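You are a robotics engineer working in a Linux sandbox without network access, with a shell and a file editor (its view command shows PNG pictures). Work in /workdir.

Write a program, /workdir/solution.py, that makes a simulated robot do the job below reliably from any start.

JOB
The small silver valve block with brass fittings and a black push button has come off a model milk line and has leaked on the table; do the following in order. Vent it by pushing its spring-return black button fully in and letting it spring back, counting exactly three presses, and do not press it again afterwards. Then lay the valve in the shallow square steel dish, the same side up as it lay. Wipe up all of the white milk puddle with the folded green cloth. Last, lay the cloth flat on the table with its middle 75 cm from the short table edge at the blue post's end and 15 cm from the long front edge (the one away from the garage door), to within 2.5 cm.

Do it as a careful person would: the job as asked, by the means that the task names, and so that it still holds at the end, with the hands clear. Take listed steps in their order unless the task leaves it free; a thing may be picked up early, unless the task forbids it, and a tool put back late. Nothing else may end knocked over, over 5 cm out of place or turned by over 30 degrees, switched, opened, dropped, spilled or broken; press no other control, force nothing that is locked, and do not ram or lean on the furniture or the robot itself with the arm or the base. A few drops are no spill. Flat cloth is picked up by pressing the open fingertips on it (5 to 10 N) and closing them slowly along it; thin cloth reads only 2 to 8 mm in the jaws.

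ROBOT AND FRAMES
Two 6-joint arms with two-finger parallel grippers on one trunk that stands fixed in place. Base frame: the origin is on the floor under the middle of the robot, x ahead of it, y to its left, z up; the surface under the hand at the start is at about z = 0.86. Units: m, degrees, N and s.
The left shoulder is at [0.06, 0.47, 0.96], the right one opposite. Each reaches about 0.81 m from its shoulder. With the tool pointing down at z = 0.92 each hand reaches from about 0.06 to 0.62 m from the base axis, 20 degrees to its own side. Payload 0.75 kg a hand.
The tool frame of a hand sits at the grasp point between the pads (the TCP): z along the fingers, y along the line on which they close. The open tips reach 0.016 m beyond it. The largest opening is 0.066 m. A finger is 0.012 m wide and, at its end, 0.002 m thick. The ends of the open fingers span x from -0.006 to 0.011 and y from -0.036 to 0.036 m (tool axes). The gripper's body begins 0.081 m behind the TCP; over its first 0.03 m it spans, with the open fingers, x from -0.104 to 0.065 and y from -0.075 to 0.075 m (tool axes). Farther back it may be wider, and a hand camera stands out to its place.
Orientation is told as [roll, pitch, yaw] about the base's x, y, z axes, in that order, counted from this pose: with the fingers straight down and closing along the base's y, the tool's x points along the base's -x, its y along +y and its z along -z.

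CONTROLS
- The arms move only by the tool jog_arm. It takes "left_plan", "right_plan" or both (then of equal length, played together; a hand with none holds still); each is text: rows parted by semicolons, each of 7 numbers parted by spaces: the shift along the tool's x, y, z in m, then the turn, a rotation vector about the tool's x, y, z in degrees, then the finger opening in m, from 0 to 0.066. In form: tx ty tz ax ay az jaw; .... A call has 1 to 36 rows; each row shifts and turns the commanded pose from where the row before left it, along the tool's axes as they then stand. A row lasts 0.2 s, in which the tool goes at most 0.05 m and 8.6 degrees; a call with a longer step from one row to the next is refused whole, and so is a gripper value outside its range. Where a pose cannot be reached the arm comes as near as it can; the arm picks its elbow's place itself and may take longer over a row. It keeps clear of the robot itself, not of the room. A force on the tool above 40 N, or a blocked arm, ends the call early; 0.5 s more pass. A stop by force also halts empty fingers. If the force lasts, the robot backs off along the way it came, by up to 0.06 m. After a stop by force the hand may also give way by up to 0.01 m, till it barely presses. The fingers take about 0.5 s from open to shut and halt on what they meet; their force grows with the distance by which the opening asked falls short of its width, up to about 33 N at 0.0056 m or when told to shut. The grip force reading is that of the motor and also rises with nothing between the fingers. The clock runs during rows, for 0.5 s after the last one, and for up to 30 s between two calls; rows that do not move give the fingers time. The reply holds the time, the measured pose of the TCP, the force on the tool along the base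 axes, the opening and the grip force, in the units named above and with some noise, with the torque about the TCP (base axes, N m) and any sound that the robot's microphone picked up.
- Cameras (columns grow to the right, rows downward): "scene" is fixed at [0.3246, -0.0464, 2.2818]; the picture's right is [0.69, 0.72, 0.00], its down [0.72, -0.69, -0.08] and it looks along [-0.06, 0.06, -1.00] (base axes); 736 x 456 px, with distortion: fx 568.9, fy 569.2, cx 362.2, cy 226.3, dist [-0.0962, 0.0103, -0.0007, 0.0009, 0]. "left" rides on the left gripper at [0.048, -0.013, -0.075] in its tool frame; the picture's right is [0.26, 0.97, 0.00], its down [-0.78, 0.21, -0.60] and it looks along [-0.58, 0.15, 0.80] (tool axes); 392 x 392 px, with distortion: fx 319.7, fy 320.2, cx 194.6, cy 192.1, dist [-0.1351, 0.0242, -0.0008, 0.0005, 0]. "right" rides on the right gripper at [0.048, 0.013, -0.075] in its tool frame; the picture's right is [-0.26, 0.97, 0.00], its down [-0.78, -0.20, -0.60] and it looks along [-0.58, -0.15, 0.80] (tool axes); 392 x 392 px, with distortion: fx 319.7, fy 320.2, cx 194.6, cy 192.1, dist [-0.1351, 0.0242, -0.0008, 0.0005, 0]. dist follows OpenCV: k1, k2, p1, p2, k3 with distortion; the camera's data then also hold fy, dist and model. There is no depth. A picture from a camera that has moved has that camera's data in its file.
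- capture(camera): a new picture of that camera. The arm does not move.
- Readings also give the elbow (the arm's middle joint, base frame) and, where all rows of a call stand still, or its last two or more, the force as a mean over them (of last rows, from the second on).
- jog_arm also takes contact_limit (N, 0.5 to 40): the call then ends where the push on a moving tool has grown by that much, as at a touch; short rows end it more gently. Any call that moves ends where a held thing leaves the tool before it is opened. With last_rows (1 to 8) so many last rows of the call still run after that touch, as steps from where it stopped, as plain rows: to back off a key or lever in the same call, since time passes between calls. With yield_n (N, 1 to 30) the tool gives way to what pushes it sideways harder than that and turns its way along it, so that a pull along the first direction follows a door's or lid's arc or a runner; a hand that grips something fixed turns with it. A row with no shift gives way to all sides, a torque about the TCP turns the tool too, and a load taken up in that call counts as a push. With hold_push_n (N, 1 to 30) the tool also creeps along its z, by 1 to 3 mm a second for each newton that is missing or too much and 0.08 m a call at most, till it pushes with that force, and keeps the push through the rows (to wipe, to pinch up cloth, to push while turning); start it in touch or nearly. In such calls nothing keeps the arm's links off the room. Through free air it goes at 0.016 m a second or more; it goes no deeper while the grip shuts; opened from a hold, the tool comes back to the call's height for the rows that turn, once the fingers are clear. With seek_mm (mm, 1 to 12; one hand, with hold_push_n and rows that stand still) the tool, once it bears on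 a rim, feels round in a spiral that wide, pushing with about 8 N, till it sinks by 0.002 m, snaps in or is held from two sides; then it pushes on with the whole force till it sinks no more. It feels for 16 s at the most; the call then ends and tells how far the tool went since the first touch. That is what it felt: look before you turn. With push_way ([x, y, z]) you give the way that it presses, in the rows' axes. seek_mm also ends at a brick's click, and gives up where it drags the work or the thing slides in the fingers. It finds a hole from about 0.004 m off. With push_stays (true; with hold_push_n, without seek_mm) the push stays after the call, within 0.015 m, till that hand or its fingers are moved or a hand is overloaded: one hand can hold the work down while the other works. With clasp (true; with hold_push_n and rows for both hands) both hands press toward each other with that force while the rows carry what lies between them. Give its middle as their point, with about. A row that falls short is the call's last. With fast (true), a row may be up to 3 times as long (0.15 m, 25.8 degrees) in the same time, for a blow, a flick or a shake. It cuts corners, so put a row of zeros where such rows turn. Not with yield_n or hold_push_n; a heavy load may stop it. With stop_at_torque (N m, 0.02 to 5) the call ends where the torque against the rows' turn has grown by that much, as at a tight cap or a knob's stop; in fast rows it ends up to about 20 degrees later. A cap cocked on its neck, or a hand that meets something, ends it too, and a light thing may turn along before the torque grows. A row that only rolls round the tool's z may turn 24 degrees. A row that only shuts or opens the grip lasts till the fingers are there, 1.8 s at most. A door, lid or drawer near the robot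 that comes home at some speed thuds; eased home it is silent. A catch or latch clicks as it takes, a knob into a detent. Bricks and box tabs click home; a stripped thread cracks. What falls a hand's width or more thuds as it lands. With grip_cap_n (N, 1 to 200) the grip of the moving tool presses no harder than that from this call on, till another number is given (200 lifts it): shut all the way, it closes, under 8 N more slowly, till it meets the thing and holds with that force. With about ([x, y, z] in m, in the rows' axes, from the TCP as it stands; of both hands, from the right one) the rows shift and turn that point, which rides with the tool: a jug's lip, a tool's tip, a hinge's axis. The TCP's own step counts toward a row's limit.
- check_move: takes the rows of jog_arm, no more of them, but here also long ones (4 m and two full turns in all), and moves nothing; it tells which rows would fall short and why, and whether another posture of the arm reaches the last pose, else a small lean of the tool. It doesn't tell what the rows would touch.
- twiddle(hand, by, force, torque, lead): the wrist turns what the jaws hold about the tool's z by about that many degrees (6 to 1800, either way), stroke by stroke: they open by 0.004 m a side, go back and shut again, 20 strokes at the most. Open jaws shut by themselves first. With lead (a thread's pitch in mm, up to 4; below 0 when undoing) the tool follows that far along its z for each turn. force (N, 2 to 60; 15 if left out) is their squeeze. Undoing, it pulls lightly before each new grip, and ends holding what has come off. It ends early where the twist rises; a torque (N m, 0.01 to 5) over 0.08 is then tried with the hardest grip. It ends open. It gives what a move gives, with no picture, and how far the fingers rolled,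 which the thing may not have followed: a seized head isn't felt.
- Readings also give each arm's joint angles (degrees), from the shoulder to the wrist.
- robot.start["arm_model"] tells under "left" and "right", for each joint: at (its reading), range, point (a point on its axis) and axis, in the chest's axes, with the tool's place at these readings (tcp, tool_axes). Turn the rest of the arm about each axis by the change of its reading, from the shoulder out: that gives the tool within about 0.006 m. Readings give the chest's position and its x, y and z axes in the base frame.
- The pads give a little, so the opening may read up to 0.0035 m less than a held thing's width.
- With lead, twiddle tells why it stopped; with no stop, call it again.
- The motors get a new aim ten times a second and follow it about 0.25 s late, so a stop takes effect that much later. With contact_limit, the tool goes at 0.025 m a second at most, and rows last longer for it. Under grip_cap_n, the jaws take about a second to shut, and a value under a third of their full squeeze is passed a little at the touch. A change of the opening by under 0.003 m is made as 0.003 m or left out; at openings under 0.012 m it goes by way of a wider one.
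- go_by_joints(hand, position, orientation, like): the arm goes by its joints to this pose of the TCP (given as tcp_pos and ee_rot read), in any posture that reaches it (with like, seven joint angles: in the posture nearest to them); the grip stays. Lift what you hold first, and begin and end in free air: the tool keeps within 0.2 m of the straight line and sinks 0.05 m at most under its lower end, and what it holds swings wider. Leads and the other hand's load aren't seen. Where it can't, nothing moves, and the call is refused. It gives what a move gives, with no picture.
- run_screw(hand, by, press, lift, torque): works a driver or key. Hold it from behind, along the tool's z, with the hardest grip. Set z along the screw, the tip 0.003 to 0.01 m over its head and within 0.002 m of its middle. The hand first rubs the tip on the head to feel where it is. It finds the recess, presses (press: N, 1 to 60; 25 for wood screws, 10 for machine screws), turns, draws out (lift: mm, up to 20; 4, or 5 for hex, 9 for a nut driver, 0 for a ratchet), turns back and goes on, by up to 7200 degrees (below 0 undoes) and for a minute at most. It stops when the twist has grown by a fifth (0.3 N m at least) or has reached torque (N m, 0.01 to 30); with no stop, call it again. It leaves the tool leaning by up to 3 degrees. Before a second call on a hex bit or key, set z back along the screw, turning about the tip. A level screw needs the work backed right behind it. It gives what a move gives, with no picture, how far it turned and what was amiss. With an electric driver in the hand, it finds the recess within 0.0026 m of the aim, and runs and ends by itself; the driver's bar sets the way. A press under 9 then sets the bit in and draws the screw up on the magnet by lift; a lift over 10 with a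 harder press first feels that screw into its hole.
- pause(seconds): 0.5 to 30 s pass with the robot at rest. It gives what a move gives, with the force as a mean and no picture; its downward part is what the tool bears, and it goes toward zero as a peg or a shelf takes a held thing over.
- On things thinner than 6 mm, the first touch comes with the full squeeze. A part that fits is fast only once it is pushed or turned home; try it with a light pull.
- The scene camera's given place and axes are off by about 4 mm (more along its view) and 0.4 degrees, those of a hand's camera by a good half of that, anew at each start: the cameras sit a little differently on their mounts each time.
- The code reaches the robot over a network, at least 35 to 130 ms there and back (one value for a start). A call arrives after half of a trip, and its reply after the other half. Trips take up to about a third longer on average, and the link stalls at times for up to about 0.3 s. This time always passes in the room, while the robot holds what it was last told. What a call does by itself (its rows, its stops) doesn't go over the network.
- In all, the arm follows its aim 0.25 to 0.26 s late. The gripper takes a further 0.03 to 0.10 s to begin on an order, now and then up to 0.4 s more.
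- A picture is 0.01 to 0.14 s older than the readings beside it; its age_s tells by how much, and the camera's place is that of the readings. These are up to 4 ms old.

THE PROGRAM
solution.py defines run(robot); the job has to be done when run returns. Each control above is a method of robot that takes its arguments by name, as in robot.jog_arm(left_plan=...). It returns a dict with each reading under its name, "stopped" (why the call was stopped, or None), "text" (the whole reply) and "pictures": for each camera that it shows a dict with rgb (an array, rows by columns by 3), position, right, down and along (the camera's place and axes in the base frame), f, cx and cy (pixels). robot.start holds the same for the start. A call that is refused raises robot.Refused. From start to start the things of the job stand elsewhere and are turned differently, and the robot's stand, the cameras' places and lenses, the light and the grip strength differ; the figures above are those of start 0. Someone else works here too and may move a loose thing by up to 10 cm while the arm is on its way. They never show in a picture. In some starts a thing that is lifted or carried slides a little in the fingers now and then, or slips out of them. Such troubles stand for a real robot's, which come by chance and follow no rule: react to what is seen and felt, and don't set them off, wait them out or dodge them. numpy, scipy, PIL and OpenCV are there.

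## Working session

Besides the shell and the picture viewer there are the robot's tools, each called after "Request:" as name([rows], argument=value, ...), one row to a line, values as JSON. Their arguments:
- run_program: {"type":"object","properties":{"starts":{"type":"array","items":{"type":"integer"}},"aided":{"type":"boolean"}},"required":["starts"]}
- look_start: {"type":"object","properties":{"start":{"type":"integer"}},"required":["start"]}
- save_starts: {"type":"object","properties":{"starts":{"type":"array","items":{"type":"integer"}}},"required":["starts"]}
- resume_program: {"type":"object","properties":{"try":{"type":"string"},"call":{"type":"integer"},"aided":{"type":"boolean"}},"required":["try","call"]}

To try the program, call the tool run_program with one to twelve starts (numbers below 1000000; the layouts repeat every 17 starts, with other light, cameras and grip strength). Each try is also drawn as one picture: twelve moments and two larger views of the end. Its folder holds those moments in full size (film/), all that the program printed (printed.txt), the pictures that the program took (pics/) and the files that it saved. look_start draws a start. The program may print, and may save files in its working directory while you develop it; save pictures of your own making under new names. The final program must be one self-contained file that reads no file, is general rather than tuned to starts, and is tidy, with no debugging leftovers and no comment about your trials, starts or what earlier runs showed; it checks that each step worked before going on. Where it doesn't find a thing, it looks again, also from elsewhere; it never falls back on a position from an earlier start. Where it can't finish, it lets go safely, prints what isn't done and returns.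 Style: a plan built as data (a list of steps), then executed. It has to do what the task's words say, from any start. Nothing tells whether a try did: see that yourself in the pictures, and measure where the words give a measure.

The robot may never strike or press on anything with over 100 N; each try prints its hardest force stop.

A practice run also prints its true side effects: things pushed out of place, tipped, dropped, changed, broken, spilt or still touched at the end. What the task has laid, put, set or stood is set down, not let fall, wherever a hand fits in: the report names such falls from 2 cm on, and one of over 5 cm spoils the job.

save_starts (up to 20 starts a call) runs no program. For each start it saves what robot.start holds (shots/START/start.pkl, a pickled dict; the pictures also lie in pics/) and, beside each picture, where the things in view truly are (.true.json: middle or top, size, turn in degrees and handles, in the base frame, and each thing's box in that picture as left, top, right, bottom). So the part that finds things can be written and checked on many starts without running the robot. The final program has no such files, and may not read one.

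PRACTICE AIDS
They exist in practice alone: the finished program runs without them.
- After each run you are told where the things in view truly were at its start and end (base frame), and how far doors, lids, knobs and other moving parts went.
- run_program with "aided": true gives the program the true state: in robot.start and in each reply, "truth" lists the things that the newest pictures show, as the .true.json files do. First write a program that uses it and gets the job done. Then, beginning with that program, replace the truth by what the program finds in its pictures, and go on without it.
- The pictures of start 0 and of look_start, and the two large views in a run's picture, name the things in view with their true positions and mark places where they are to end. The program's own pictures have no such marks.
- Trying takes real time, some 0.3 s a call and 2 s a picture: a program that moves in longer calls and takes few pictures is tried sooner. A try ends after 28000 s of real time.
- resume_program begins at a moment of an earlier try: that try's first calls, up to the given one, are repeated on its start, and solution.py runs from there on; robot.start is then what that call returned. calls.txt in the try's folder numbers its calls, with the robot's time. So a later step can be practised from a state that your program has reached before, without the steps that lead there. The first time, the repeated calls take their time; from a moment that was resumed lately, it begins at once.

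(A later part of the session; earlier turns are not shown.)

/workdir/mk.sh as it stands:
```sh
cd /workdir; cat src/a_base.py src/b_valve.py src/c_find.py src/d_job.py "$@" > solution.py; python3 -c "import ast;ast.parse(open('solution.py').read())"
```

```bash
cd /workdir && for d in runs/019_*; do echo "== $d"; grep -E "^(EDGE d|STOPPED|END|>> (shift|carry)|<< valve_is)|dishfit|heard: [^c]" $d/log.txt | tr -s ' ' | sed 's/array//g' | cut -c1-150; done; awk '/>> pick_up_valve/{p=1} p&&/<< close_in/{q=1} q{print} q&&/dishfit/{exit}' runs/019_start39/log.txt | tr -s ' ' | cut -c1-170
```

```text
== runs/019_start1
EDGE dish belief off [-0.0627 0.0112 0. ]
>> carry_over_dish 118.8
 dishfit 17 None spot 0.53 [0.1764 0.282 0.86 ] [[0.245, 0.276, 0.866], 5.0]
 dishfit 18 (([0.2709, 0.2774, 0.86 ]), ([-3.9, 1.5, 87. ]), '0.40') spot 0.23 [0.2758 0.2696 0.86 ] [[0.245, 0.276, 0.866], 5.0]
<< valve_is_in_dish False
>> carry_over_dish 181.2
 dishfit 23 (([0.2453, 0.2772, 0.86 ]), ([-4.1, 1.8, 88.7]), '0.74') spot 0.40 [0.2709 0.2774 0.86 ] [[0.245, 0.276, 0.866], 5.0]
 dishfit 24 (([0.2466, 0.2736, 0.86 ]), ([-4.5, 3.7, 86.8]), '0.63') spot 0.74 [0.2453 0.2772 0.86 ] [[0.245, 0.276, 0.866], 5.0]
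 dishfit 25 (([0.249 , 0.2762, 0.86 ]), ([-0.4, -0.6, 87.1]), '0.83') spot 0.40 [0.2494 0.2774 0.86 ] [[0.244, 0.277, 0.866], 4.0]
<< valve_is_in_dish True
END 342.5 clicks 3 0 ('cloth', [-4.0, -1.0], 'valve', 42, 0.878, 0)
== runs/019_start31
>> shift_valve 95.1
EDGE dish belief off [-0.0005 -0.099 0. ]
>> carry_over_dish 199.1
 dishfit 26 None spot 0.74 [0.2455 0.125 0.86 ] [[0.25, 0.221, 0.866], 0.0]
 dishfit 27 (([0.2492, 0.2072, 0.86 ]), ([-1. , 2.2, 87.4]), '0.40') spot 0.27 [0.2522 0.1994 0.86 ] [[0.25, 0.221, 0.866], 0.0]
<< valve_is_in_dish False
>> carry_over_dish 250.8
 dishfit 32 (([0.2459, 0.2167, 0.86 ]), ([-0.5, 1.9, 87.4]), '0.61') spot 0.40 [0.2492 0.2072 0.86 ] [[0.25, 0.221, 0.866], 0.0]
 dishfit 33 (([0.2461, 0.2172, 0.86 ]), ([ 0.8, 2.3, 89. ]), '0.67') spot 0.61 [0.2459 0.2167 0.86 ] [[0.25, 0.221, 0.866], 0.0]
 dishfit 34 (([0.2461, 0.214 , 0.86 ]), ([ 0.4, 2.1, 87.7]), '0.84') spot 0.41 [0.2486 0.2145 0.86 ] [[0.25, 0.221, 0.866], 0.0]
<< valve_is_in_dish True
END 433.5 clicks 3 0 ('cloth', [6.0, -1.0], 'valve', 41, 0.878, 0)
== runs/019_start39
EDGE dish belief off [-0.028 -0.0241 0. ]
>> carry_over_dish 145.0
 dishfit 25 (([0.2662, 0.3513, 0.86 ]), ([1.1, 0.1, 1.3]), '0.46') spot 0.62 [0.2521 0.3362 0.86 ] [[0.277, 0.357, 0.866], -87.0]
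 dishfit 26 (([0.2706, 0.3582, 0.86 ]), ([2.4, 0.2, 5.1]), '0.74') spot 0.46 [0.2662 0.3513 0.86 ] [[0.277, 0.357, 0.866], -87.0]
 dishfit 27 (([0.2699, 0.3593, 0.86 ]), ([0.3, 0.1, 5.4]), '0.81') spot 0.74 [0.2706 0.3582 0.86 ] [[0.277, 0.357, 0.866], -87.0]
 dishfit 28 (([0.2569, 0.3565, 0.86 ]), ([-2.6, 5.3, 1.6]), '0.84') spot 0.40 [0.2592 0.357 0.86 ] [[0.271, 0.362, 0.866], -88.0]
<< valve_is_in_dish True
END 330.1 clicks 3 0 ('cloth', [4.0, 3.0], 'valve', 43, 0.878, 0)
== runs/019_start5
EDGE dish belief off [-0.0293 0.0191 0. ]
>> carry_over_dish 137.0
STOPPED 139.2 stopped in row 5 (left hand): the held thing left the tool; the commanded pose is now the measured one
<< valve_is_in_dish False
>> carry_over_dish 187.8
 dishfit 33 (([0.2716, 0.356 , 0.86 ]), ([-3.1, -0. , 4.7]), '0.73') spot 0.63 [0.2784 0.3542 0.86 ] [[0.277, 0.357, 0.866], -87.0]
 dishfit 34 (([0.2718, 0.3565, 0.86 ]), ([-3.3, 1.5, 5.7]), '0.71') spot 0.73 [0.2716 0.356 0.86 ] [[0.277, 0.357, 0.866], -87.0]
 dishfit 35 (([0.2556, 0.3573, 0.86 ]), ([-4. , 4.3, 1.7]), '0.82') spot 0.40 [0.2582 0.3552 0.86 ] [[0.27, 0.363, 0.866], -88.0]
<< valve_is_in_dish True
END 373.7 clicks 3 0 ('cloth', [-1.0, -3.0], 'valve', 42, 0.878, 0)
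== runs/019_start56
EDGE dish belief off [-0.067 -0.0625 0. ]
>> carry_over_dish 167.4
 dishfit 29 None spot 0.62 [0.2172 0.296 0.86 ] [[0.277, 0.357, 0.866], -87.0]
<< valve_is_in_dish False
>> carry_over_dish 235.8
 dishfit 39 (([0.2704, 0.3575, 0.86 ]), ([-0.3, -0.6, 3.1]), '0.75') spot 0.63 [0.2842 0.3585 0.86 ] [[0.277, 0.357, 0.866], -87.0]
 dishfit 40 (([0.2711, 0.3583, 0.86 ]), ([ 1.3, -0.3, 5.4]), '0.69') spot 0.75 [0.2704 0.3575 0.86 ] [[0.277, 0.357, 0.866], -87.0]
 dishfit 41 (([0.2555, 0.3563, 0.86 ]), ([-3.3, 5.7, 2.6]), '0.82') spot 0.40 [0.2569 0.3557 0.86 ] [[0.271, 0.363, 0.866], -88.0]
<< valve_is_in_dish True
END 413.0 clicks 3 0 ('cloth', [7.0, -6.0], 'valve', 41, 0.878, 0)
<< close_in True
 mv l 142.8 n 10 push None [362.9 128.7 885. ] [-0.7 4.6 10.7] lag [ 2.6 -2.6 13.2] F [-3.6 4.6 -2.4] w 0.0301 28.1 q [86.7, 4.6, 68.8, 55.6] 57
 valve 24 True [386. 129. 878.] [ -5.4 -1.9 -79.1] stroke 0 match 0.91 pad [ 18.5 -27.1 5.2] [ 1.2 -0.9 90. ] ([0.394, 0.123, 0.874], 10.0, 0, -0.0) w 0.0301
 mv l 145.0 n 6 push None [362.6 128.5 909.1] [-0.6 4.7 10.6] lag [ 2.9 -2.4 17.1] F [ -1.8 1.7 -11.2] w 0.0301 29.4 q [84.4, 4.6, 72.8, 55.7] 57
<< pick_up_valve True
>> carry_over_dish 145.0
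 mv l 150.1 n 23 push None [236.3 318. 925.4] [-0.4 -1.7 41.7] lag [-0.9 3. 0.9] F [10.6 -9.7 -0.6] w 0.0301 28.6 q [135.4, -1.8, 61.9, 84.6] 84
 mv l 151.7 n 5 push None [233.3 324.5 915.2] [ 0.1 -1.2 42.2] lag [-1.6 1.8 -5. ] F [ 1.5 -0.9 6.6] w 0.0301 29.0 q [137.4, -1.4, 60.2, 83.9] 83
 mv l 153.0 n 4 push None [233.4 322.4 905.1] [ 1.1 -1. 41.8] lag [-2.5 2.7 -4.9] F [ 1.8 -0.1 6.2] w 0.0301 28.8 q [137.8, -1.2, 58.6, 83.7] 83
 valve 25 True [253. 335. 900.] [ -1.2 2.3 -47.8] stroke 0 match 0.93 pad [ 17.9 -26.5 3.6] [-1.2 -2.2 89.7] ([0.265, 0.335, 0.898], 41.0, 5, -0.0) w 0.0301
 dishfit 25 (array([0.2662, 0.3513, 0.86 ]), array([1.1, 0.1, 1.3]), '0.46') spot 0.62 [0.2521 0.3362 0.86 ] [[0.277, 0.357, 0.866], -87.0]
```

```bash
cd /workdir && sh mk.sh && wc -l solution.py && (python3 -m pyflakes solution.py 2>&1 | head); awk 'length>120{print FILENAME": "FNR": "length}' solution.py; grep -nE "open\(|pickle|truth|import |print\(" solution.py; python3 - <<'EOF'
import ast,re,collections
s=open('solution.py').read(); t=ast.parse(s)
names=set()
for n in ast.walk(t):
    if isinstance(n,(ast.FunctionDef,ast.ClassDef)): names.add(n.name)
    if isinstance(n,ast.Name) and isinstance(n.ctx,ast.Store): names.add(n.id)
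    if isinstance(n,ast.Attribute) and isinstance(n.ctx,ast.Store): names.add(n.attr)
print([n for n in names if len(re.findall(r'\b%s\b'%n,s))<2])
EOF
md5sum solution.py; head -c 1500 runs/019_start1/calls.txt; grep -c click runs/019_start1/calls.txt
```

```text
988 solution.py
python3.13: No module named pyflakes
2:from collections import namedtuple
4:import cv2
5:import numpy as np
6:from scipy import ndimage, optimize
7:from scipy.spatial.transform import Rotation
967:                print(f"A hand could not be withdrawn: {refusal}")
985:            print(f"Stopped: {trouble}. Not done: {'; '.join(name for name, _ in PLAN[number:])}.")
988:        print(f"Done: {name}.")
[]
1064f92892a6df0aacd056be8b40aac6  solution.py
1 2.6 s jog_arm
2 5.3 s jog_arm
3 7.9 s jog_arm
4 11.2 s jog_arm
5 13.9 s jog_arm
6 16.6 s jog_arm
7 16.7 s capture
8 20.4 s jog_arm
9 23.1 s jog_arm
10 24.4 s jog_arm
11 28.8 s jog_arm
12 29.9 s jog_arm
13 30.0 s capture
14 32.3 s jog_arm
15 33.3 s jog_arm
16 33.5 s capture
17 35.0 s jog_arm
18 36.6 s jog_arm
19 37.7 s jog_arm
20 37.8 s capture
21 41.5 s jog_arm
22 43.2 s jog_arm
23 44.9 s jog_arm
24 45.0 s capture
25 47.2 s jog_arm
26 48.7 s jog_arm
27 50.0 s jog_arm
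28 51.6 s jog_arm
29 51.7 s capture
30 54.0 s jog_arm
31 55.7 s jog_arm
32 55.8 s capture
33 57.3 s jog_arm
34 59.0 s jog_arm
35 60.0 s jog_arm
36 61.1 s jog_arm
37 61.2 s capture
38 64.5 s jog_arm
39 65.9 s jog_arm
40 67.8 s jog_arm
41 67.9 s capture
42 70.5 s jog_arm
43 72.0 s jog_arm
44 73.2 s jog_arm
45 74.9 s jog_arm
46 75.0 s capture
47 77.3 s jog_arm
48 78.8 s jog_arm
49 78.9 s capture
50 80.4 s jog_arm
51 82.1 s jog_arm
52 83.2 s jog_arm
53 83.3 s capture
54 86.8 s jog_arm
55 88.5 s jog_arm
56 90.4 s jog_arm
57 90.5 s capture
58 92.8 s jog_arm
59 94.2 s jog_arm
60 95.5 s jog_arm
61 101.5 s jog_arm
62 102.6 s jog_arm
63 102.7 s capture
64 105.0 s jog_arm
65 106.4 s jog_arm
66 106.6 s capture
67 108.3 s jog_arm
68 110.0 s jog_arm
69 111.0 s jog_arm
70 111.2 s capture
71 114.8 s jog_arm
72 114.9 s capture
73 117.2 s jog_arm
74 118.8 s jog_arm
75 123.5 s jog_arm
76 125.2 s jog_arm
77 126.6 s jog_arm
78 126.7 s capture
79 132.0 s jog_arm
80 133.0 s jog_arm
81 134.1 s jog_arm
82 135.2 s jog_arm
83 136.2 s jog0
```

Request:
run_program(starts=[102,103,104,105,106,107,108,109,110])

```text
start 102: the program ran to its end; ended at 294 s after 182 calls; force stops 0; side effects: none; picture: runs/020_start102/film.png
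truly, at the start (base frame, m): black valve button middle [0.335, 0.151, 0.876], slid to -0.0 (shut 0.0, open 0.004); push-button air valve middle [0.299, 0.153, 0.874], turned 96.0 degrees; weigh dish top [0.375, 0.425, 0.864], turned -12.0 degrees; folded cleaning cloth middle [0.31, -0.215, 0.87], turned -33.0 degrees; table front strip top [0.325, -0.12, 0.86], turned -90.0 degrees; square weighing dish middle [0.375, 0.425, 0.866], turned -12.0 degrees; bearing inner ring middle [0.621, 0.313, 0.892], turned to 0.0 degrees (shut 0.0, open 360.0); black pillow block bearing middle [0.623, 0.313, 0.893], turned -90.0 degrees; steel spur gear middle [0.525, -0.255, 0.874], turned -90.0 degrees; dark v-belt sheave middle [0.604, 0.452, 0.872], turned -90.0 degrees; set-screw shaft collar middle [0.5, -0.33, 0.867], turned -90.0 degrees; polished stepped shaft middle [0.672, 0.427, 0.873], turned -90.0 degrees; scrubbing brush middle [0.615, -0.265, 0.877], turned -8.0 degrees; corroded stub shaft middle [0.765, 0.239, 0.874], turned -90.0 degrees; brass terminal plate middle [0.769, 0.13, 0.894], turned -90.0 degrees
truly, at the end (base frame, m): black valve button middle [0.411, 0.451, 0.88], slid to -0.0 (shut 0.0, open 0.004); push-button air valve middle [0.38, 0.434, 0.878], turned 127.0 degrees; weigh dish top [0.373, 0.424, 0.864], turned -12.0 degrees; folded cleaning cloth middle [0.34, -0.076, 0.87], turned 0.0 degrees; table front strip top [0.325, -0.12, 0.86], turned -90.0 degrees
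truly, parts that move: black valve button slides from 0 (shut) to 4 (open) mm: -0 at the start, -0 to 4 on the way, -0 at the end; bearing inner ring turns from 0 (shut) to 360 (open) degrees: 0 at the start, 0 to 0 on the way, 0 at the end; long puller jaw turns from -4 (shut) to 45 (open) degrees: -0 at the start, -0 to -0 on the way, -0 at the end; short puller jaw turns from -4 (shut) to 45 (open) degrees: -0 at the start, -0 to -0 on the way, -0 at the end; puller forcing screw turns from 0 (shut) to 6912 (open) degrees: 1440 at the start, 1440 to 1440 on the way, 1440 at the end; grease gun nozzle slides from 0 (shut) to 14 (open) mm: -0 at the start, -0 to -0 on the way, -0 at the end
Done: look over the table.
Done: press the button three times.
Done: lay the valve in the dish.
Done: wipe up the milk.
Done: lay the cloth in its place.

start 103: the program ran to its end; ended at 281 s after 162 calls; force stops 0; side effects: none; picture: runs/020_start103/film.png
truly, at the start (base frame, m): black valve button middle [0.325, 0.094, 0.876], slid to -0.0 (shut 0.0, open 0.004); push-button air valve middle [0.291, 0.106, 0.874], turned 79.0 degrees; weigh dish top [0.245, 0.276, 0.864], turned 5.0 degrees; folded cleaning cloth middle [0.317, -0.261, 0.87], turned -78.0 degrees; table front strip top [0.325, -0.17, 0.86], turned -90.0 degrees; square weighing dish middle [0.245, 0.276, 0.866], turned 5.0 degrees; steel spur gear middle [0.525, -0.305, 0.874], turned -90.0 degrees; set-screw shaft collar middle [0.5, -0.38, 0.867], turned -90.0 degrees; scrubbing brush middle [0.615, -0.315, 0.877], turned -8.0 degrees; push-type grease gun middle [0.622, -0.405, 0.879], turned 2.0 degrees; bearing inner ring middle [0.621, 0.263, 0.892], turned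 to 0.0 degrees (shut 0.0, open 360.0); stainless tank lid middle [0.75, -0.032, 0.891], turned -90.0 degrees; black pillow block bearing middle [0.623, 0.263, 0.893], turned -90.0 degrees
truly, at the end (base frame, m): black valve button middle [0.276, 0.253, 0.88], slid to -0.0 (shut 0.0, open 0.004); push-button air valve middle [0.252, 0.279, 0.878], turned 50.0 degrees; weigh dish top [0.245, 0.276, 0.864], turned 5.0 degrees; folded cleaning cloth middle [0.344, -0.123, 0.87], turned -91.0 degrees; table front strip top [0.325, -0.17, 0.86], turned -90.0 degrees
truly, parts that move: black valve button slides from 0 (shut) to 4 (open) mm: -0 at the start, -0 to 4 on the way, -0 at the end; bearing inner ring turns from 0 (shut) to 360 (open) degrees: 0 at the start, 0 to 0 on the way, 0 at the end; grease gun nozzle slides from 0 (shut) to 14 (open) mm: -0 at the start, -0 to -0 on the way, -0 at the end
Done: look over the table.
Done: press the button three times.
Done: lay the valve in the dish.
Done: wipe up the milk.
Done: lay the cloth in its place.

start 104: the program ran to its end; ended at 284 s after 167 calls; force stops 0; side effects: none; picture: runs/020_start104/film.png
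truly, at the start (base frame, m): black valve button middle [0.356, 0.156, 0.876], slid to -0.0 (shut 0.0, open 0.004); push-button air valve middle [0.386, 0.138, 0.874], turned -114.0 degrees; weigh dish top [0.349, 0.378, 0.864], turned 97.0 degrees; folded cleaning cloth middle [0.272, -0.272, 0.87], turned -49.0 degrees; table front strip top [0.325, -0.17, 0.86], turned -90.0 degrees; square weighing dish middle [0.349, 0.378, 0.866], turned 97.0 degrees; steel spur gear middle [0.525, -0.305, 0.874], turned -90.0 degrees; bearing inner ring middle [0.621, 0.263, 0.892], turned to 0.0 degrees (shut 0.0, open 360.0); black pillow block bearing middle [0.623, 0.263, 0.893], turned -90.0 degrees; set-screw shaft collar middle [0.5, -0.38, 0.867], turned -90.0 degrees; scrubbing brush middle [0.615, -0.315, 0.877], turned -8.0 degrees; dark v-belt sheave middle [0.604, 0.402, 0.872], turned -90.0 degrees; stainless tank lid middle [0.75, -0.032, 0.891], turned -90.0 degrees; polished stepped shaft middle [0.672, 0.377, 0.873], turned -90.0 degrees; push-type grease gun middle [0.622, -0.405, 0.879], turned 2.0 degrees
truly, at the end (base frame, m): black valve button middle [0.323, 0.401, 0.88], slid to -0.0 (shut 0.0, open 0.004); push-button air valve middle [0.346, 0.374, 0.878], turned -131.0 degrees; weigh dish top [0.351, 0.376, 0.864], turned 98.0 degrees; folded cleaning cloth middle [0.336, -0.124, 0.87], turned -86.0 degrees; table front strip top [0.325, -0.17, 0.86], turned -90.0 degrees
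truly, parts that move: black valve button slides from 0 (shut) to 4 (open) mm: -0 at the start, -0 to 4 on the way, -0 at the end; bearing inner ring turns from 0 (shut) to 360 (open) degrees: 0 at the start, 0 to 0 on the way, 0 at the end; short puller jaw turns from -4 (shut) to 45 (open) degrees: -0 at the start, -0 to -0 on the way, -0 at the end; long puller jaw turns from -4 (shut) to 45 (open) degrees: -0 at the start, -0 to -0 on the way, -0 at the end
Done: look over the table.
Done: press the button three times.
Done: lay the valve in the dish.
Done: wipe up the milk.
Done: lay the cloth in its place.

start 105: the program ran to its end; ended at 308 s after 186 calls; force stops 0; side effects: none; picture: runs/020_start105/film.png
truly, at the start (base frame, m): black valve button middle [0.235, 0.04, 0.876], slid to -0.0 (shut 0.0, open 0.004); push-button air valve middle [0.249, 0.073, 0.874], turned -15.0 degrees; weigh dish top [0.4, 0.301, 0.864], turned -176.0 degrees; folded cleaning cloth middle [0.342, -0.203, 0.87], turned -125.0 degrees; table front strip top [0.325, -0.17, 0.86], turned -90.0 degrees; square weighing dish middle [0.4, 0.301, 0.866], turned -176.0 degrees; bearing inner ring middle [0.621, 0.263, 0.892], turned to 0.0 degrees (shut 0.0, open 360.0); black pillow block bearing middle [0.623, 0.263, 0.893], turned -90.0 degrees; steel spur gear middle [0.525, -0.305, 0.874], turned -90.0 degrees; dark v-belt sheave middle [0.604, 0.402, 0.872], turned -90.0 degrees; set-screw shaft collar middle [0.5, -0.38, 0.867], turned -90.0 degrees; polished stepped shaft middle [0.672, 0.377, 0.873], turned -90.0 degrees
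truly, at the end (base frame, m): black valve button middle [0.381, 0.269, 0.88], slid to -0.0 (shut 0.0, open 0.004); push-button air valve middle [0.408, 0.292, 0.878], turned -42.0 degrees; weigh dish top [0.4, 0.301, 0.864], turned -176.0 degrees; folded cleaning cloth middle [0.335, -0.138, 0.87], turned -91.0 degrees; table front strip top [0.325, -0.17, 0.86], turned -90.0 degrees
truly, parts that move: black valve button slides from 0 (shut) to 4 (open) mm: -0 at the start, -0 to 4 on the way, -0 at the end; bearing inner ring turns from 0 (shut) to 360 (open) degrees: 0 at the start, 0 to 0 on the way, 0 at the end; long puller jaw turns from -4 (shut) to 45 (open) degrees: -0 at the start, -0 to -0 on the way, -0 at the end; short puller jaw turns from -4 (shut) to 45 (open) degrees: -0 at the start, -0 to -0 on the way, -0 at the end; puller forcing screw turns from 0 (shut) to 6912 (open) degrees: 1440 at the start, 1440 to 1440 on the way, 1440 at the end; grease gun nozzle slides from 0 (shut) to 14 (open) mm: -0 at the start, -0 to -0 on the way, -0 at the end
Done: look over the table.
Done: press the button three times.
Done: lay the valve in the dish.
Done: wipe up the milk.
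Done: lay the cloth in its place.

start 106: the program ran to its end; ended at 294 s after 166 calls; force stops 0; side effects: none; picture: runs/020_start106/film.png
truly, at the start (base frame, m): black valve button middle [0.288, 0.068, 0.876], slid to -0.0 (shut 0.0, open 0.004); push-button air valve middle [0.305, 0.1, 0.874], turned -20.0 degrees; weigh dish top [0.321, 0.321, 0.864], turned 174.0 degrees; folded cleaning cloth middle [0.321, -0.264, 0.87], turned 110.0 degrees; table front strip top [0.325, -0.22, 0.86], turned -90.0 degrees; square weighing dish middle [0.321, 0.321, 0.866], turned 174.0 degrees; steel spur gear middle [0.525, -0.355, 0.874], turned -90.0 degrees; set-screw shaft collar middle [0.5, -0.43, 0.867], turned -90.0 degrees; scrubbing brush middle [0.615, -0.365, 0.877], turned -8.0 degrees; bearing inner ring middle [0.621, 0.213, 0.892], turned to 0.0 degrees (shut 0.0, open 360.0); black pillow block bearing middle [0.623, 0.213, 0.893], turned -90.0 degrees
truly, at the end (base frame, m): black valve button middle [0.291, 0.297, 0.88], slid to -0.0 (shut 0.0, open 0.004); push-button air valve middle [0.322, 0.314, 0.878], turned -53.0 degrees; weigh dish top [0.321, 0.321, 0.864], turned 174.0 degrees; folded cleaning cloth middle [0.339, -0.175, 0.87], turned 90.0 degrees; table front strip top [0.325, -0.22, 0.86], turned -90.0 degrees
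truly, parts that move: black valve button slides from 0 (shut) to 4 (open) mm: -0 at the start, -0 to 4 on the way, -0 at the end; bearing inner ring turns from 0 (shut) to 360 (open) degrees: 0 at the start, 0 to 0 on the way, 0 at the end; long puller jaw turns from -4 (shut) to 45 (open) degrees: -0 at the start, -0 to -0 on the way, -0 at the end; short puller jaw turns from -4 (shut) to 45 (open) degrees: -0 at the start, -0 to -0 on the way, -0 at the end
Done: look over the table.
Done: press the button three times.
Done: lay the valve in the dish.
Done: wipe up the milk.
Done: lay the cloth in its place.

start 107: the program ran to its end; ended at 292 s after 183 calls; force stops 0; side effects: none; picture: runs/020_start107/film.png
truly, at the start (base frame, m): black valve button middle [0.43, 0.096, 0.876], slid to -0.0 (shut 0.0, open 0.004); push-button air valve middle [0.404, 0.121, 0.874], turned 54.0 degrees; weigh dish top [0.277, 0.357, 0.864], turned -87.0 degrees; folded cleaning cloth middle [0.289, -0.296, 0.87], turned 76.0 degrees; table front strip top [0.325, -0.17, 0.86], turned -90.0 degrees; steel spur gear middle [0.525, -0.305, 0.874], turned -90.0 degrees; set-screw shaft collar middle [0.5, -0.38, 0.867], turned -90.0 degrees; scrubbing brush middle [0.615, -0.315, 0.877], turned -8.0 degrees; split coupling cover middle [0.61, 0.526, 0.892], turned -90.0 degrees; push-type grease gun middle [0.622, -0.405, 0.879], turned 2.0 degrees; square weighing dish middle [0.277, 0.357, 0.866], turned -87.0 degrees; tin with rust-guard oil middle [0.515, -0.495, 0.882], turned -90.0 degrees
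truly, at the end (base frame, m): black valve button middle [0.306, 0.332, 0.88], slid to -0.0 (shut 0.0, open 0.004); push-button air valve middle [0.284, 0.36, 0.878], turned 45.0 degrees; weigh dish top [0.277, 0.357, 0.864], turned -87.0 degrees; folded cleaning cloth middle [0.346, -0.132, 0.87], turned 89.0 degrees; table front strip top [0.325, -0.17, 0.86], turned -90.0 degrees
truly, parts that move: black valve button slides from 0 (shut) to 4 (open) mm: -0 at the start, -0 to 4 on the way, -0 at the end; bearing inner ring turns from 0 (shut) to 360 (open) degrees: 0 at the start, 0 to 0 on the way, 0 at the end; short puller jaw turns from -4 (shut) to 45 (open) degrees: -0 at the start, -0 to -0 on the way, -0 at the end; long puller jaw turns from -4 (shut) to 45 (open) degrees: -0 at the start, -0 to -0 on the way, -0 at the end; grease gun nozzle slides from 0 (shut) to 14 (open) mm: -0 at the start, -0 to -0 on the way, -0 at the end
Done: look over the table.
Done: press the button three times.
Done: lay the valve in the dish.
Done: wipe up the milk.
Done: lay the cloth in its place.

start 108: the program ran to its end; ended at 283 s after 176 calls; force stops 0; side effects: none; picture: runs/020_start108/film.png
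truly, at the start (base frame, m): black valve button middle [0.44, 0.101, 0.876], slid to -0.0 (shut 0.0, open 0.004); push-button air valve middle [0.434, 0.065, 0.874], turned 178.0 degrees; weigh dish top [0.347, 0.23, 0.864], turned -72.0 degrees; folded cleaning cloth middle [0.349, -0.326, 0.87], turned -77.0 degrees; table front strip top [0.375, -0.22, 0.86], turned -90.0 degrees; square weighing dish middle [0.347, 0.23, 0.866], turned -72.0 degrees; steel spur gear middle [0.575, -0.355, 0.874], turned -90.0 degrees; bearing inner ring middle [0.671, 0.213, 0.892], turned to 0.0 degrees (shut 0.0, open 360.0); black pillow block bearing middle [0.673, 0.213, 0.893], turned -90.0 degrees; set-screw shaft collar middle [0.55, -0.43, 0.867], turned -90.0 degrees; dark v-belt sheave middle [0.654, 0.352, 0.872], turned -90.0 degrees; scrubbing brush middle [0.665, -0.365, 0.877], turned -8.0 degrees
truly, at the end (base frame, m): black valve button middle [0.313, 0.241, 0.88], slid to -0.0 (shut 0.0, open 0.004); push-button air valve middle [0.342, 0.221, 0.878], turned -117.0 degrees; weigh dish top [0.347, 0.23, 0.864], turned -72.0 degrees; folded cleaning cloth middle [0.388, -0.176, 0.87], turned -91.0 degrees; table front strip top [0.375, -0.22, 0.86], turned -90.0 degrees
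truly, parts that move: black valve button slides from 0 (shut) to 4 (open) mm: -0 at the start, -0 to 4 on the way, -0 at the end; bearing inner ring turns from 0 (shut) to 360 (open) degrees: 0 at the start, 0 to 0 on the way, 0 at the end; long puller jaw turns from -4 (shut) to 45 (open) degrees: -0 at the start, -0 to -0 on the way, -0 at the end; short puller jaw turns from -4 (shut) to 45 (open) degrees: -0 at the start, -0 to -0 on the way, -0 at the end; grease gun nozzle slides from 0 (shut) to 14 (open) mm: -0 at the start, -0 to -0 on the way, -0 at the end
Done: look over the table.
Done: press the button three times.
Done: lay the valve in the dish.
Done: wipe up the milk.
Done: lay the cloth in its place.

start 109: the program ran to its end; ended at 312 s after 182 calls; force stops 0; side effects: none; picture: runs/020_start109/film.png
truly, at the start (base frame, m): black valve button middle [0.267, -0.009, 0.876], slid to -0.0 (shut 0.0, open 0.004); push-button air valve middle [0.259, 0.026, 0.874], turned 20.0 degrees; weigh dish top [0.366, 0.203, 0.864], turned -46.0 degrees; folded cleaning cloth middle [0.348, -0.308, 0.87], turned -167.0 degrees; table front strip top [0.325, -0.22, 0.86], turned -90.0 degrees; square weighing dish middle [0.366, 0.203, 0.866], turned -46.0 degrees; bearing inner ring middle [0.621, 0.213, 0.892], turned to 0.0 degrees (shut 0.0, open 360.0); black pillow block bearing middle [0.623, 0.213, 0.893], turned -90.0 degrees; steel spur gear middle [0.525, -0.355, 0.874], turned -90.0 degrees; dark v-belt sheave middle [0.604, 0.352, 0.872], turned -90.0 degrees; scrubbing brush middle [0.615, -0.365, 0.877], turned -8.0 degrees; polished stepped shaft middle [0.672, 0.327, 0.873], turned -90.0 degrees
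truly, at the end (base frame, m): black valve button middle [0.371, 0.162, 0.88], slid to -0.0 (shut 0.0, open 0.004); push-button air valve middle [0.376, 0.197, 0.878], turned 0.0 degrees; weigh dish top [0.366, 0.203, 0.864], turned -46.0 degrees; folded cleaning cloth middle [0.347, -0.181, 0.87], turned 179.0 degrees; table front strip top [0.325, -0.22, 0.86], turned -90.0 degrees
truly, parts that move: black valve button slides from 0 (shut) to 4 (open) mm: -0 at the start, -0 to 4 on the way, -0 at the end; bearing inner ring turns from 0 (shut) to 360 (open) degrees: 0 at the start, 0 to 0 on the way, 0 at the end; long puller jaw turns from -4 (shut) to 45 (open) degrees: -0 at the start, -0 to -0 on the way, -0 at the end; short puller jaw turns from -4 (shut) to 45 (open) degrees: -0 at the start, -0 to -0 on the way, -0 at the end; grease gun nozzle slides from 0 (shut) to 14 (open) mm: -0 at the start, -0 to -0 on the way, -0 at the end
Done: look over the table.
Done: press the button three times.
Done: lay the valve in the dish.
Done: wipe up the milk.
Done: lay the cloth in its place.

start 110: the program ran to its end; ended at 298 s after 183 calls; force stops 0; side effects: none; picture: runs/020_start110/film.png
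truly, at the start (base frame, m): black valve button middle [0.415, 0.174, 0.876], slid to -0.0 (shut 0.0, open 0.004); push-button air valve middle [0.401, 0.141, 0.874], turned 164.0 degrees; weigh dish top [0.401, 0.341, 0.864], turned 60.0 degrees; folded cleaning cloth middle [0.378, -0.241, 0.87], turned 18.0 degrees; table front strip top [0.375, -0.22, 0.86], turned -90.0 degrees; square weighing dish middle [0.401, 0.341, 0.866], turned 60.0 degrees; bearing inner ring middle [0.671, 0.213, 0.892], turned to 0.0 degrees (shut 0.0, open 360.0); black pillow block bearing middle [0.673, 0.213, 0.893], turned -90.0 degrees; dark v-belt sheave middle [0.655, 0.352, 0.872], turned -90.0 degrees; split coupling cover middle [0.66, 0.476, 0.892], turned -90.0 degrees; polished stepped shaft middle [0.722, 0.327, 0.873], turned -90.0 degrees
truly, at the end (base frame, m): black valve button middle [0.438, 0.355, 0.88], slid to -0.0 (shut 0.0, open 0.004); push-button air valve middle [0.403, 0.35, 0.878], turned 106.0 degrees; weigh dish top [0.401, 0.341, 0.864], turned 60.0 degrees; folded cleaning cloth middle [0.391, -0.179, 0.87], turned 2.0 degrees; table front strip top [0.375, -0.22, 0.86], turned -90.0 degrees
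truly, parts that move: black valve button slides from 0 (shut) to 4 (open) mm: -0 at the start, -0 to 4 on the way, -0 at the end; bearing inner ring turns from 0 (shut) to 360 (open) degrees: 0 at the start, 0 to 0 on the way, 0 at the end; grease gun nozzle slides from 0 (shut) to 14 (open) mm: -0 at the start, -0 to -0 on the way, -0 at the end
Done: look over the table.
Done: press the button three times.
Done: lay the valve in the dish.
Done: wipe up the milk.
Done: lay the cloth in its place.
```

Request:
run_program(starts=[111,112,113,114,115,116,117,118])

```text
start 111: the program ran to its end; ended at 356 s after 205 calls; force stops 0; side effects: none; picture: runs/021_start111/film.png
truly, at the start (base frame, m): black valve button middle [0.306, -0.004, 0.876], slid to -0.0 (shut 0.0, open 0.004); push-button air valve middle [0.271, 0.004, 0.874], turned 85.0 degrees; weigh dish top [0.412, 0.341, 0.864], turned 73.0 degrees; folded cleaning cloth middle [0.322, -0.22, 0.87], turned 50.0 degrees; table front strip top [0.325, -0.17, 0.86], turned -90.0 degrees; square weighing dish middle [0.412, 0.341, 0.866], turned 73.0 degrees; bearing inner ring middle [0.621, 0.263, 0.892], turned to 0.0 degrees (shut 0.0, open 360.0); black pillow block bearing middle [0.623, 0.263, 0.893], turned -90.0 degrees; steel spur gear middle [0.525, -0.305, 0.874], turned -90.0 degrees; dark v-belt sheave middle [0.605, 0.402, 0.872], turned -90.0 degrees; set-screw shaft collar middle [0.5, -0.38, 0.867], turned -90.0 degrees; polished stepped shaft middle [0.672, 0.377, 0.873], turned -90.0 degrees
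truly, at the end (base frame, m): black valve button middle [0.435, 0.305, 0.88], slid to -0.0 (shut 0.0, open 0.004); push-button air valve middle [0.425, 0.339, 0.878], turned 25.0 degrees; weigh dish top [0.412, 0.341, 0.864], turned 73.0 degrees; folded cleaning cloth middle [0.335, -0.136, 0.87], turned 74.0 degrees; table front strip top [0.325, -0.17, 0.86], turned -90.0 degrees
truly, parts that move: black valve button slides from 0 (shut) to 4 (open) mm: -0 at the start, -0 to 4 on the way, -0 at the end; bearing inner ring turns from 0 (shut) to 360 (open) degrees: 0 at the start, 0 to 0 on the way, 0 at the end; long puller jaw turns from -4 (shut) to 45 (open) degrees: -0 at the start, -0 to -0 on the way, -0 at the end; short puller jaw turns from -4 (shut) to 45 (open) degrees: -0 at the start, -0 to -0 on the way, -0 at the end; grease gun nozzle slides from 0 (shut) to 14 (open) mm: -0 at the start, -0 to -0 on the way, -0 at the end
Done: look over the table.
Done: press the button three times.
Done: lay the valve in the dish.
Done: wipe up the milk.
Done: lay the cloth in its place.

start 112: the program ran to its end; ended at 335 s after 201 calls; force stops 0; side effects: none; picture: runs/021_start112/film.png
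truly, at the start (base frame, m): black valve button middle [0.323, 0.152, 0.876], slid to -0.0 (shut 0.0, open 0.004); push-button air valve middle [0.289, 0.164, 0.874], turned 77.0 degrees; weigh dish top [0.392, 0.393, 0.864], turned -48.0 degrees; folded cleaning cloth middle [0.401, -0.241, 0.87], turned 90.0 degrees; table front strip top [0.375, -0.12, 0.86], turned -90.0 degrees; square weighing dish middle [0.392, 0.393, 0.866], turned -48.0 degrees; bearing inner ring middle [0.671, 0.313, 0.892], turned to 0.0 degrees (shut 0.0, open 360.0); black pillow block bearing middle [0.673, 0.313, 0.893], turned -90.0 degrees; dark v-belt sheave middle [0.655, 0.452, 0.872], turned -90.0 degrees; steel spur gear middle [0.575, -0.255, 0.874], turned -90.0 degrees; set-screw shaft collar middle [0.55, -0.33, 0.867], turned -90.0 degrees; polished stepped shaft middle [0.722, 0.427, 0.873], turned -90.0 degrees
truly, at the end (base frame, m): black valve button middle [0.438, 0.388, 0.88], slid to -0.0 (shut 0.0, open 0.004); push-button air valve middle [0.403, 0.395, 0.878], turned 86.0 degrees; weigh dish top [0.392, 0.393, 0.864], turned -48.0 degrees; folded cleaning cloth middle [0.396, -0.083, 0.87], turned 89.0 degrees; table front strip top [0.375, -0.12, 0.86], turned -90.0 degrees
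truly, parts that move: black valve button slides from 0 (shut) to 4 (open) mm: -0 at the start, -0 to 4 on the way, -0 at the end; bearing inner ring turns from 0 (shut) to 360 (open) degrees: 0 at the start, 0 to 0 on the way, 0 at the end; long puller jaw turns from -4 (shut) to 45 (open) degrees: -0 at the start, -0 to -0 on the way, -0 at the end; short puller jaw turns from -4 (shut) to 45 (open) degrees: -0 at the start, -0 to -0 on the way, -0 at the end; grease gun nozzle slides from 0 (shut) to 14 (open) mm: -0 at the start, -0 to -0 on the way, -0 at the end
Done: look over the table.
Done: press the button three times.
Done: lay the valve in the dish.
Done: wipe up the milk.
Done: lay the cloth in its place.

start 113: the program ran to its end; ended at 286 s after 175 calls; force stops 0; side effects: none; picture: runs/021_start113/film.png
truly, at the start (base frame, m): black valve button middle [0.394, 0.149, 0.876], slid to -0.0 (shut 0.0, open 0.004); push-button air valve middle [0.386, 0.184, 0.874], turned 20.0 degrees; weigh dish top [0.381, 0.324, 0.864], turned 143.0 degrees; folded cleaning cloth middle [0.337, -0.139, 0.87], turned -63.0 degrees; table front strip top [0.375, -0.12, 0.86], turned -90.0 degrees; square weighing dish middle [0.381, 0.324, 0.866], turned 143.0 degrees; bearing inner ring middle [0.671, 0.313, 0.892], turned to 0.0 degrees (shut 0.0, open 360.0); black pillow block bearing middle [0.673, 0.313, 0.893], turned -90.0 degrees; dark v-belt sheave middle [0.654, 0.452, 0.872], turned -90.0 degrees; steel spur gear middle [0.575, -0.255, 0.874], turned -90.0 degrees; set-screw shaft collar middle [0.55, -0.33, 0.867], turned -90.0 degrees; polished stepped shaft middle [0.722, 0.427, 0.873], turned -90.0 degrees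; split coupling cover middle [0.66, 0.576, 0.892], turned -90.0 degrees; scrubbing brush middle [0.665, -0.265, 0.877], turned -8.0 degrees; long puller jaw middle [0.778, 0.435, 0.868], turned to -0.0 degrees (shut -4.0, open 45.0); short puller jaw middle [0.799, 0.403, 0.868], turned to -0.0 degrees (shut -4.0, open 45.0)
truly, at the end (base frame, m): black valve button middle [0.417, 0.329, 0.88], slid to -0.0 (shut 0.0, open 0.004); push-button air valve middle [0.381, 0.327, 0.878], turned 101.0 degrees; weigh dish top [0.377, 0.324, 0.864], turned 143.0 degrees; folded cleaning cloth middle [0.388, -0.089, 0.87], turned -83.0 degrees; table front strip top [0.375, -0.12, 0.86], turned -90.0 degrees
truly, parts that move: black valve button slides from 0 (shut) to 4 (open) mm: -0 at the start, -0 to 4 on the way, -0 at the end; bearing inner ring turns from 0 (shut) to 360 (open) degrees: 0 at the start, 0 to 0 on the way, 0 at the end; long puller jaw turns from -4 (shut) to 45 (open) degrees: -0 at the start, -0 to -0 on the way, -0 at the end; short puller jaw turns from -4 (shut) to 45 (open) degrees: -0 at the start, -0 to -0 on the way, -0 at the end; grease gun nozzle slides from 0 (shut) to 14 (open) mm: -0 at the start, -0 to -0 on the way, -0 at the end
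Done: look over the table.
Done: press the button three times.
Done: lay the valve in the dish.
Done: wipe up the milk.
Done: lay the cloth in its place.

start 114: the program ran to its end; ended at 297 s after 168 calls; force stops 0; side effects: none; picture: runs/021_start114/film.png
truly, at the start (base frame, m): black valve button middle [0.261, 0.129, 0.876], slid to -0.0 (shut 0.0, open 0.004); push-button air valve middle [0.226, 0.136, 0.874], turned 88.0 degrees; weigh dish top [0.315, 0.311, 0.864], turned 26.0 degrees; folded cleaning cloth middle [0.326, -0.266, 0.87], turned 171.0 degrees; table front strip top [0.325, -0.12, 0.86], turned -90.0 degrees; square weighing dish middle [0.315, 0.311, 0.866], turned 26.0 degrees; steel spur gear middle [0.525, -0.255, 0.874], turned -90.0 degrees; bearing inner ring middle [0.621, 0.313, 0.892], turned to 0.0 degrees (shut 0.0, open 360.0); set-screw shaft collar middle [0.5, -0.33, 0.867], turned -90.0 degrees; black pillow block bearing middle [0.623, 0.313, 0.893], turned -90.0 degrees; scrubbing brush middle [0.615, -0.265, 0.877], turned -8.0 degrees
truly, at the end (base frame, m): black valve button middle [0.354, 0.299, 0.88], slid to -0.0 (shut 0.0, open 0.004); push-button air valve middle [0.323, 0.315, 0.878], turned 71.0 degrees; weigh dish top [0.315, 0.311, 0.864], turned 26.0 degrees; folded cleaning cloth middle [0.337, -0.08, 0.87], turned 179.0 degrees; table front strip top [0.325, -0.12, 0.86], turned -90.0 degrees
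truly, parts that move: black valve button slides from 0 (shut) to 4 (open) mm: -0 at the start, -0 to 4 on the way, -0 at the end; bearing inner ring turns from 0 (shut) to 360 (open) degrees: 0 at the start, 0 to 0 on the way, 0 at the end; long puller jaw turns from -4 (shut) to 45 (open) degrees: -0 at the start, -0 to -0 on the way, -0 at the end; grease gun nozzle slides from 0 (shut) to 14 (open) mm: -0 at the start, -0 to -0 on the way, -0 at the end
Done: look over the table.
Done: press the button three times.
Done: lay the valve in the dish.
Done: wipe up the milk.
Done: lay the cloth in its place.

start 115: the program ran to its end; ended at 380 s after 247 calls; force stops 0; side effects: none; picture: runs/021_start115/film.png
truly, at the start (base frame, m): black valve button middle [0.321, -0.004, 0.876], slid to -0.0 (shut 0.0, open 0.004); push-button air valve middle [0.291, 0.015, 0.874], turned 66.0 degrees; weigh dish top [0.407, 0.222, 0.864], turned -128.0 degrees; folded cleaning cloth middle [0.321, -0.206, 0.87], turned -61.0 degrees; table front strip top [0.375, -0.17, 0.86], turned -90.0 degrees; square weighing dish middle [0.407, 0.222, 0.866], turned -128.0 degrees; bearing inner ring middle [0.671, 0.263, 0.892], turned to 0.0 degrees (shut 0.0, open 360.0); black pillow block bearing middle [0.673, 0.263, 0.893], turned -90.0 degrees; steel spur gear middle [0.575, -0.305, 0.874], turned -90.0 degrees; dark v-belt sheave middle [0.654, 0.402, 0.872], turned -90.0 degrees; set-screw shaft collar middle [0.55, -0.38, 0.867], turned -90.0 degrees
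truly, at the end (base frame, m): black valve button middle [0.411, 0.188, 0.88], slid to -0.0 (shut 0.0, open 0.004); push-button air valve middle [0.412, 0.223, 0.878], turned 6.0 degrees; weigh dish top [0.403, 0.23, 0.864], turned -129.0 degrees; folded cleaning cloth middle [0.388, -0.134, 0.87], turned -90.0 degrees; table front strip top [0.375, -0.17, 0.86], turned -90.0 degrees
truly, parts that move: black valve button slides from 0 (shut) to 4 (open) mm: -0 at the start, -0 to 4 on the way, -0 at the end; bearing inner ring turns from 0 (shut) to 360 (open) degrees: 0 at the start, 0 to 0 on the way, 0 at the end; grease gun nozzle slides from 0 (shut) to 14 (open) mm: -0 at the start, -0 to -0 on the way, -0 at the end
Done: look over the table.
Done: press the button three times.
Done: lay the valve in the dish.
Done: wipe up the milk.
Done: lay the cloth in its place.

start 116: the program ran to its end; ended at 426 s after 263 calls; force stops 0; side effects: none; picture: runs/021_start116/film.png
truly, at the start (base frame, m): black valve button middle [0.262, 0.052, 0.876], slid to -0.0 (shut 0.0, open 0.004); push-button air valve middle [0.234, 0.074, 0.874], turned 60.0 degrees; weigh dish top [0.25, 0.221, 0.864], turned 0.0 degrees; folded cleaning cloth middle [0.325, -0.217, 0.87], turned 162.0 degrees; table front strip top [0.325, -0.17, 0.86], turned -90.0 degrees; square weighing dish middle [0.25, 0.221, 0.866], turned 0.0 degrees; bearing inner ring middle [0.621, 0.263, 0.892], turned to 0.0 degrees (shut 0.0, open 360.0); black pillow block bearing middle [0.623, 0.263, 0.893], turned -90.0 degrees; steel spur gear middle [0.525, -0.305, 0.874], turned -90.0 degrees; set-screw shaft collar middle [0.5, -0.38, 0.867], turned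 -90.0 degrees; dark v-belt sheave middle [0.604, 0.402, 0.872], turned -90.0 degrees; scrubbing brush middle [0.615, -0.315, 0.877], turned -8.0 degrees; polished stepped shaft middle [0.672, 0.377, 0.873], turned -90.0 degrees
truly, at the end (base frame, m): black valve button middle [0.281, 0.198, 0.88], slid to -0.0 (shut 0.0, open 0.004); push-button air valve middle [0.261, 0.226, 0.878], turned 44.0 degrees; weigh dish top [0.25, 0.221, 0.864], turned 0.0 degrees; folded cleaning cloth middle [0.346, -0.129, 0.87], turned 178.0 degrees; table front strip top [0.325, -0.17, 0.86], turned -90.0 degrees
truly, parts that move: black valve button slides from 0 (shut) to 4 (open) mm: -0 at the start, -0 to 4 on the way, -0 at the end; bearing inner ring turns from 0 (shut) to 360 (open) degrees: 0 at the start, 0 to 0 on the way, 0 at the end; grease gun nozzle slides from 0 (shut) to 14 (open) mm: -0 at the start, -0 to -0 on the way, -0 at the end
Done: look over the table.
Done: press the button three times.
Done: lay the valve in the dish.
Done: wipe up the milk.
Done: lay the cloth in its place.

start 117: the program ran to its end; ended at 350 s after 231 calls; force stops 0; side effects: none; picture: runs/021_start117/film.png
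truly, at the start (base frame, m): black valve button middle [0.388, 0.064, 0.876], slid to -0.0 (shut 0.0, open 0.004); push-button air valve middle [0.424, 0.058, 0.874], turned -92.0 degrees; weigh dish top [0.272, 0.247, 0.864], turned 4.0 degrees; folded cleaning cloth middle [0.317, -0.254, 0.87], turned 80.0 degrees; table front strip top [0.325, -0.22, 0.86], turned -90.0 degrees; square weighing dish middle [0.272, 0.247, 0.866], turned 4.0 degrees; steel spur gear middle [0.525, -0.355, 0.874], turned -90.0 degrees; set-screw shaft collar middle [0.5, -0.43, 0.867], turned -90.0 degrees; bearing inner ring middle [0.621, 0.213, 0.892], turned to 0.0 degrees (shut 0.0, open 360.0); black pillow block bearing middle [0.623, 0.213, 0.893], turned -90.0 degrees; scrubbing brush middle [0.615, -0.365, 0.877], turned -8.0 degrees
truly, at the end (base frame, m): black valve button middle [0.239, 0.276, 0.88], slid to -0.0 (shut 0.0, open 0.004); push-button air valve middle [0.261, 0.248, 0.878], turned -134.0 degrees; weigh dish top [0.272, 0.247, 0.864], turned 4.0 degrees; folded cleaning cloth middle [0.34, -0.179, 0.87], turned 89.0 degrees; table front strip top [0.325, -0.22, 0.86], turned -90.0 degrees
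truly, parts that move: black valve button slides from 0 (shut) to 4 (open) mm: -0 at the start, -0 to 4 on the way, -0 at the end; bearing inner ring turns from 0 (shut) to 360 (open) degrees: 0 at the start, 0 to 0 on the way, 0 at the end; grease gun nozzle slides from 0 (shut) to 14 (open) mm: -0 at the start, -0 to -0 on the way, -0 at the end
Done: look over the table.
Done: press the button three times.
Done: lay the valve in the dish.
Done: wipe up the milk.
Done: lay the cloth in its place.

start 118: the program ran to its end; ended at 269 s after 163 calls; force stops 0; side effects: none; picture: runs/021_start118/film.png
truly, at the start (base frame, m): black valve button middle [0.431, 0.052, 0.876], slid to -0.0 (shut 0.0, open 0.004); push-button air valve middle [0.402, 0.072, 0.874], turned 64.0 degrees; weigh dish top [0.323, 0.228, 0.864], turned 29.0 degrees; folded cleaning cloth middle [0.402, -0.273, 0.87], turned 177.0 degrees; table front strip top [0.375, -0.22, 0.86], turned -90.0 degrees; square weighing dish middle [0.323, 0.228, 0.866], turned 29.0 degrees; steel spur gear middle [0.575, -0.355, 0.874], turned -90.0 degrees
truly, at the end (base frame, m): black valve button middle [0.364, 0.223, 0.88], slid to -0.0 (shut 0.0, open 0.004); push-button air valve middle [0.331, 0.237, 0.878], turned 75.0 degrees; weigh dish top [0.324, 0.229, 0.864], turned 30.0 degrees; folded cleaning cloth middle [0.391, -0.179, 0.87], turned 180.0 degrees; table front strip top [0.375, -0.22, 0.86], turned -90.0 degrees
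truly, parts that move: black valve button slides from 0 (shut) to 4 (open) mm: -0 at the start, -0 to 4 on the way, -0 at the end; bearing inner ring turns from 0 (shut) to 360 (open) degrees: 0 at the start, 0 to 0 on the way, 0 at the end; long puller jaw turns from -4 (shut) to 45 (open) degrees: -0 at the start, -0 to -0 on the way, -0 at the end; short puller jaw turns from -4 (shut) to 45 (open) degrees: -0 at the start, -0 to -0 on the way, -0 at the end; grease gun nozzle slides from 0 (shut) to 14 (open) mm: -0 at the start, -0 to -0 on the way, -0 at the end
Done: look over the table.
Done: press the button three times.
Done: lay the valve in the dish.
Done: wipe up the milk.
Done: lay the cloth in its place.
```

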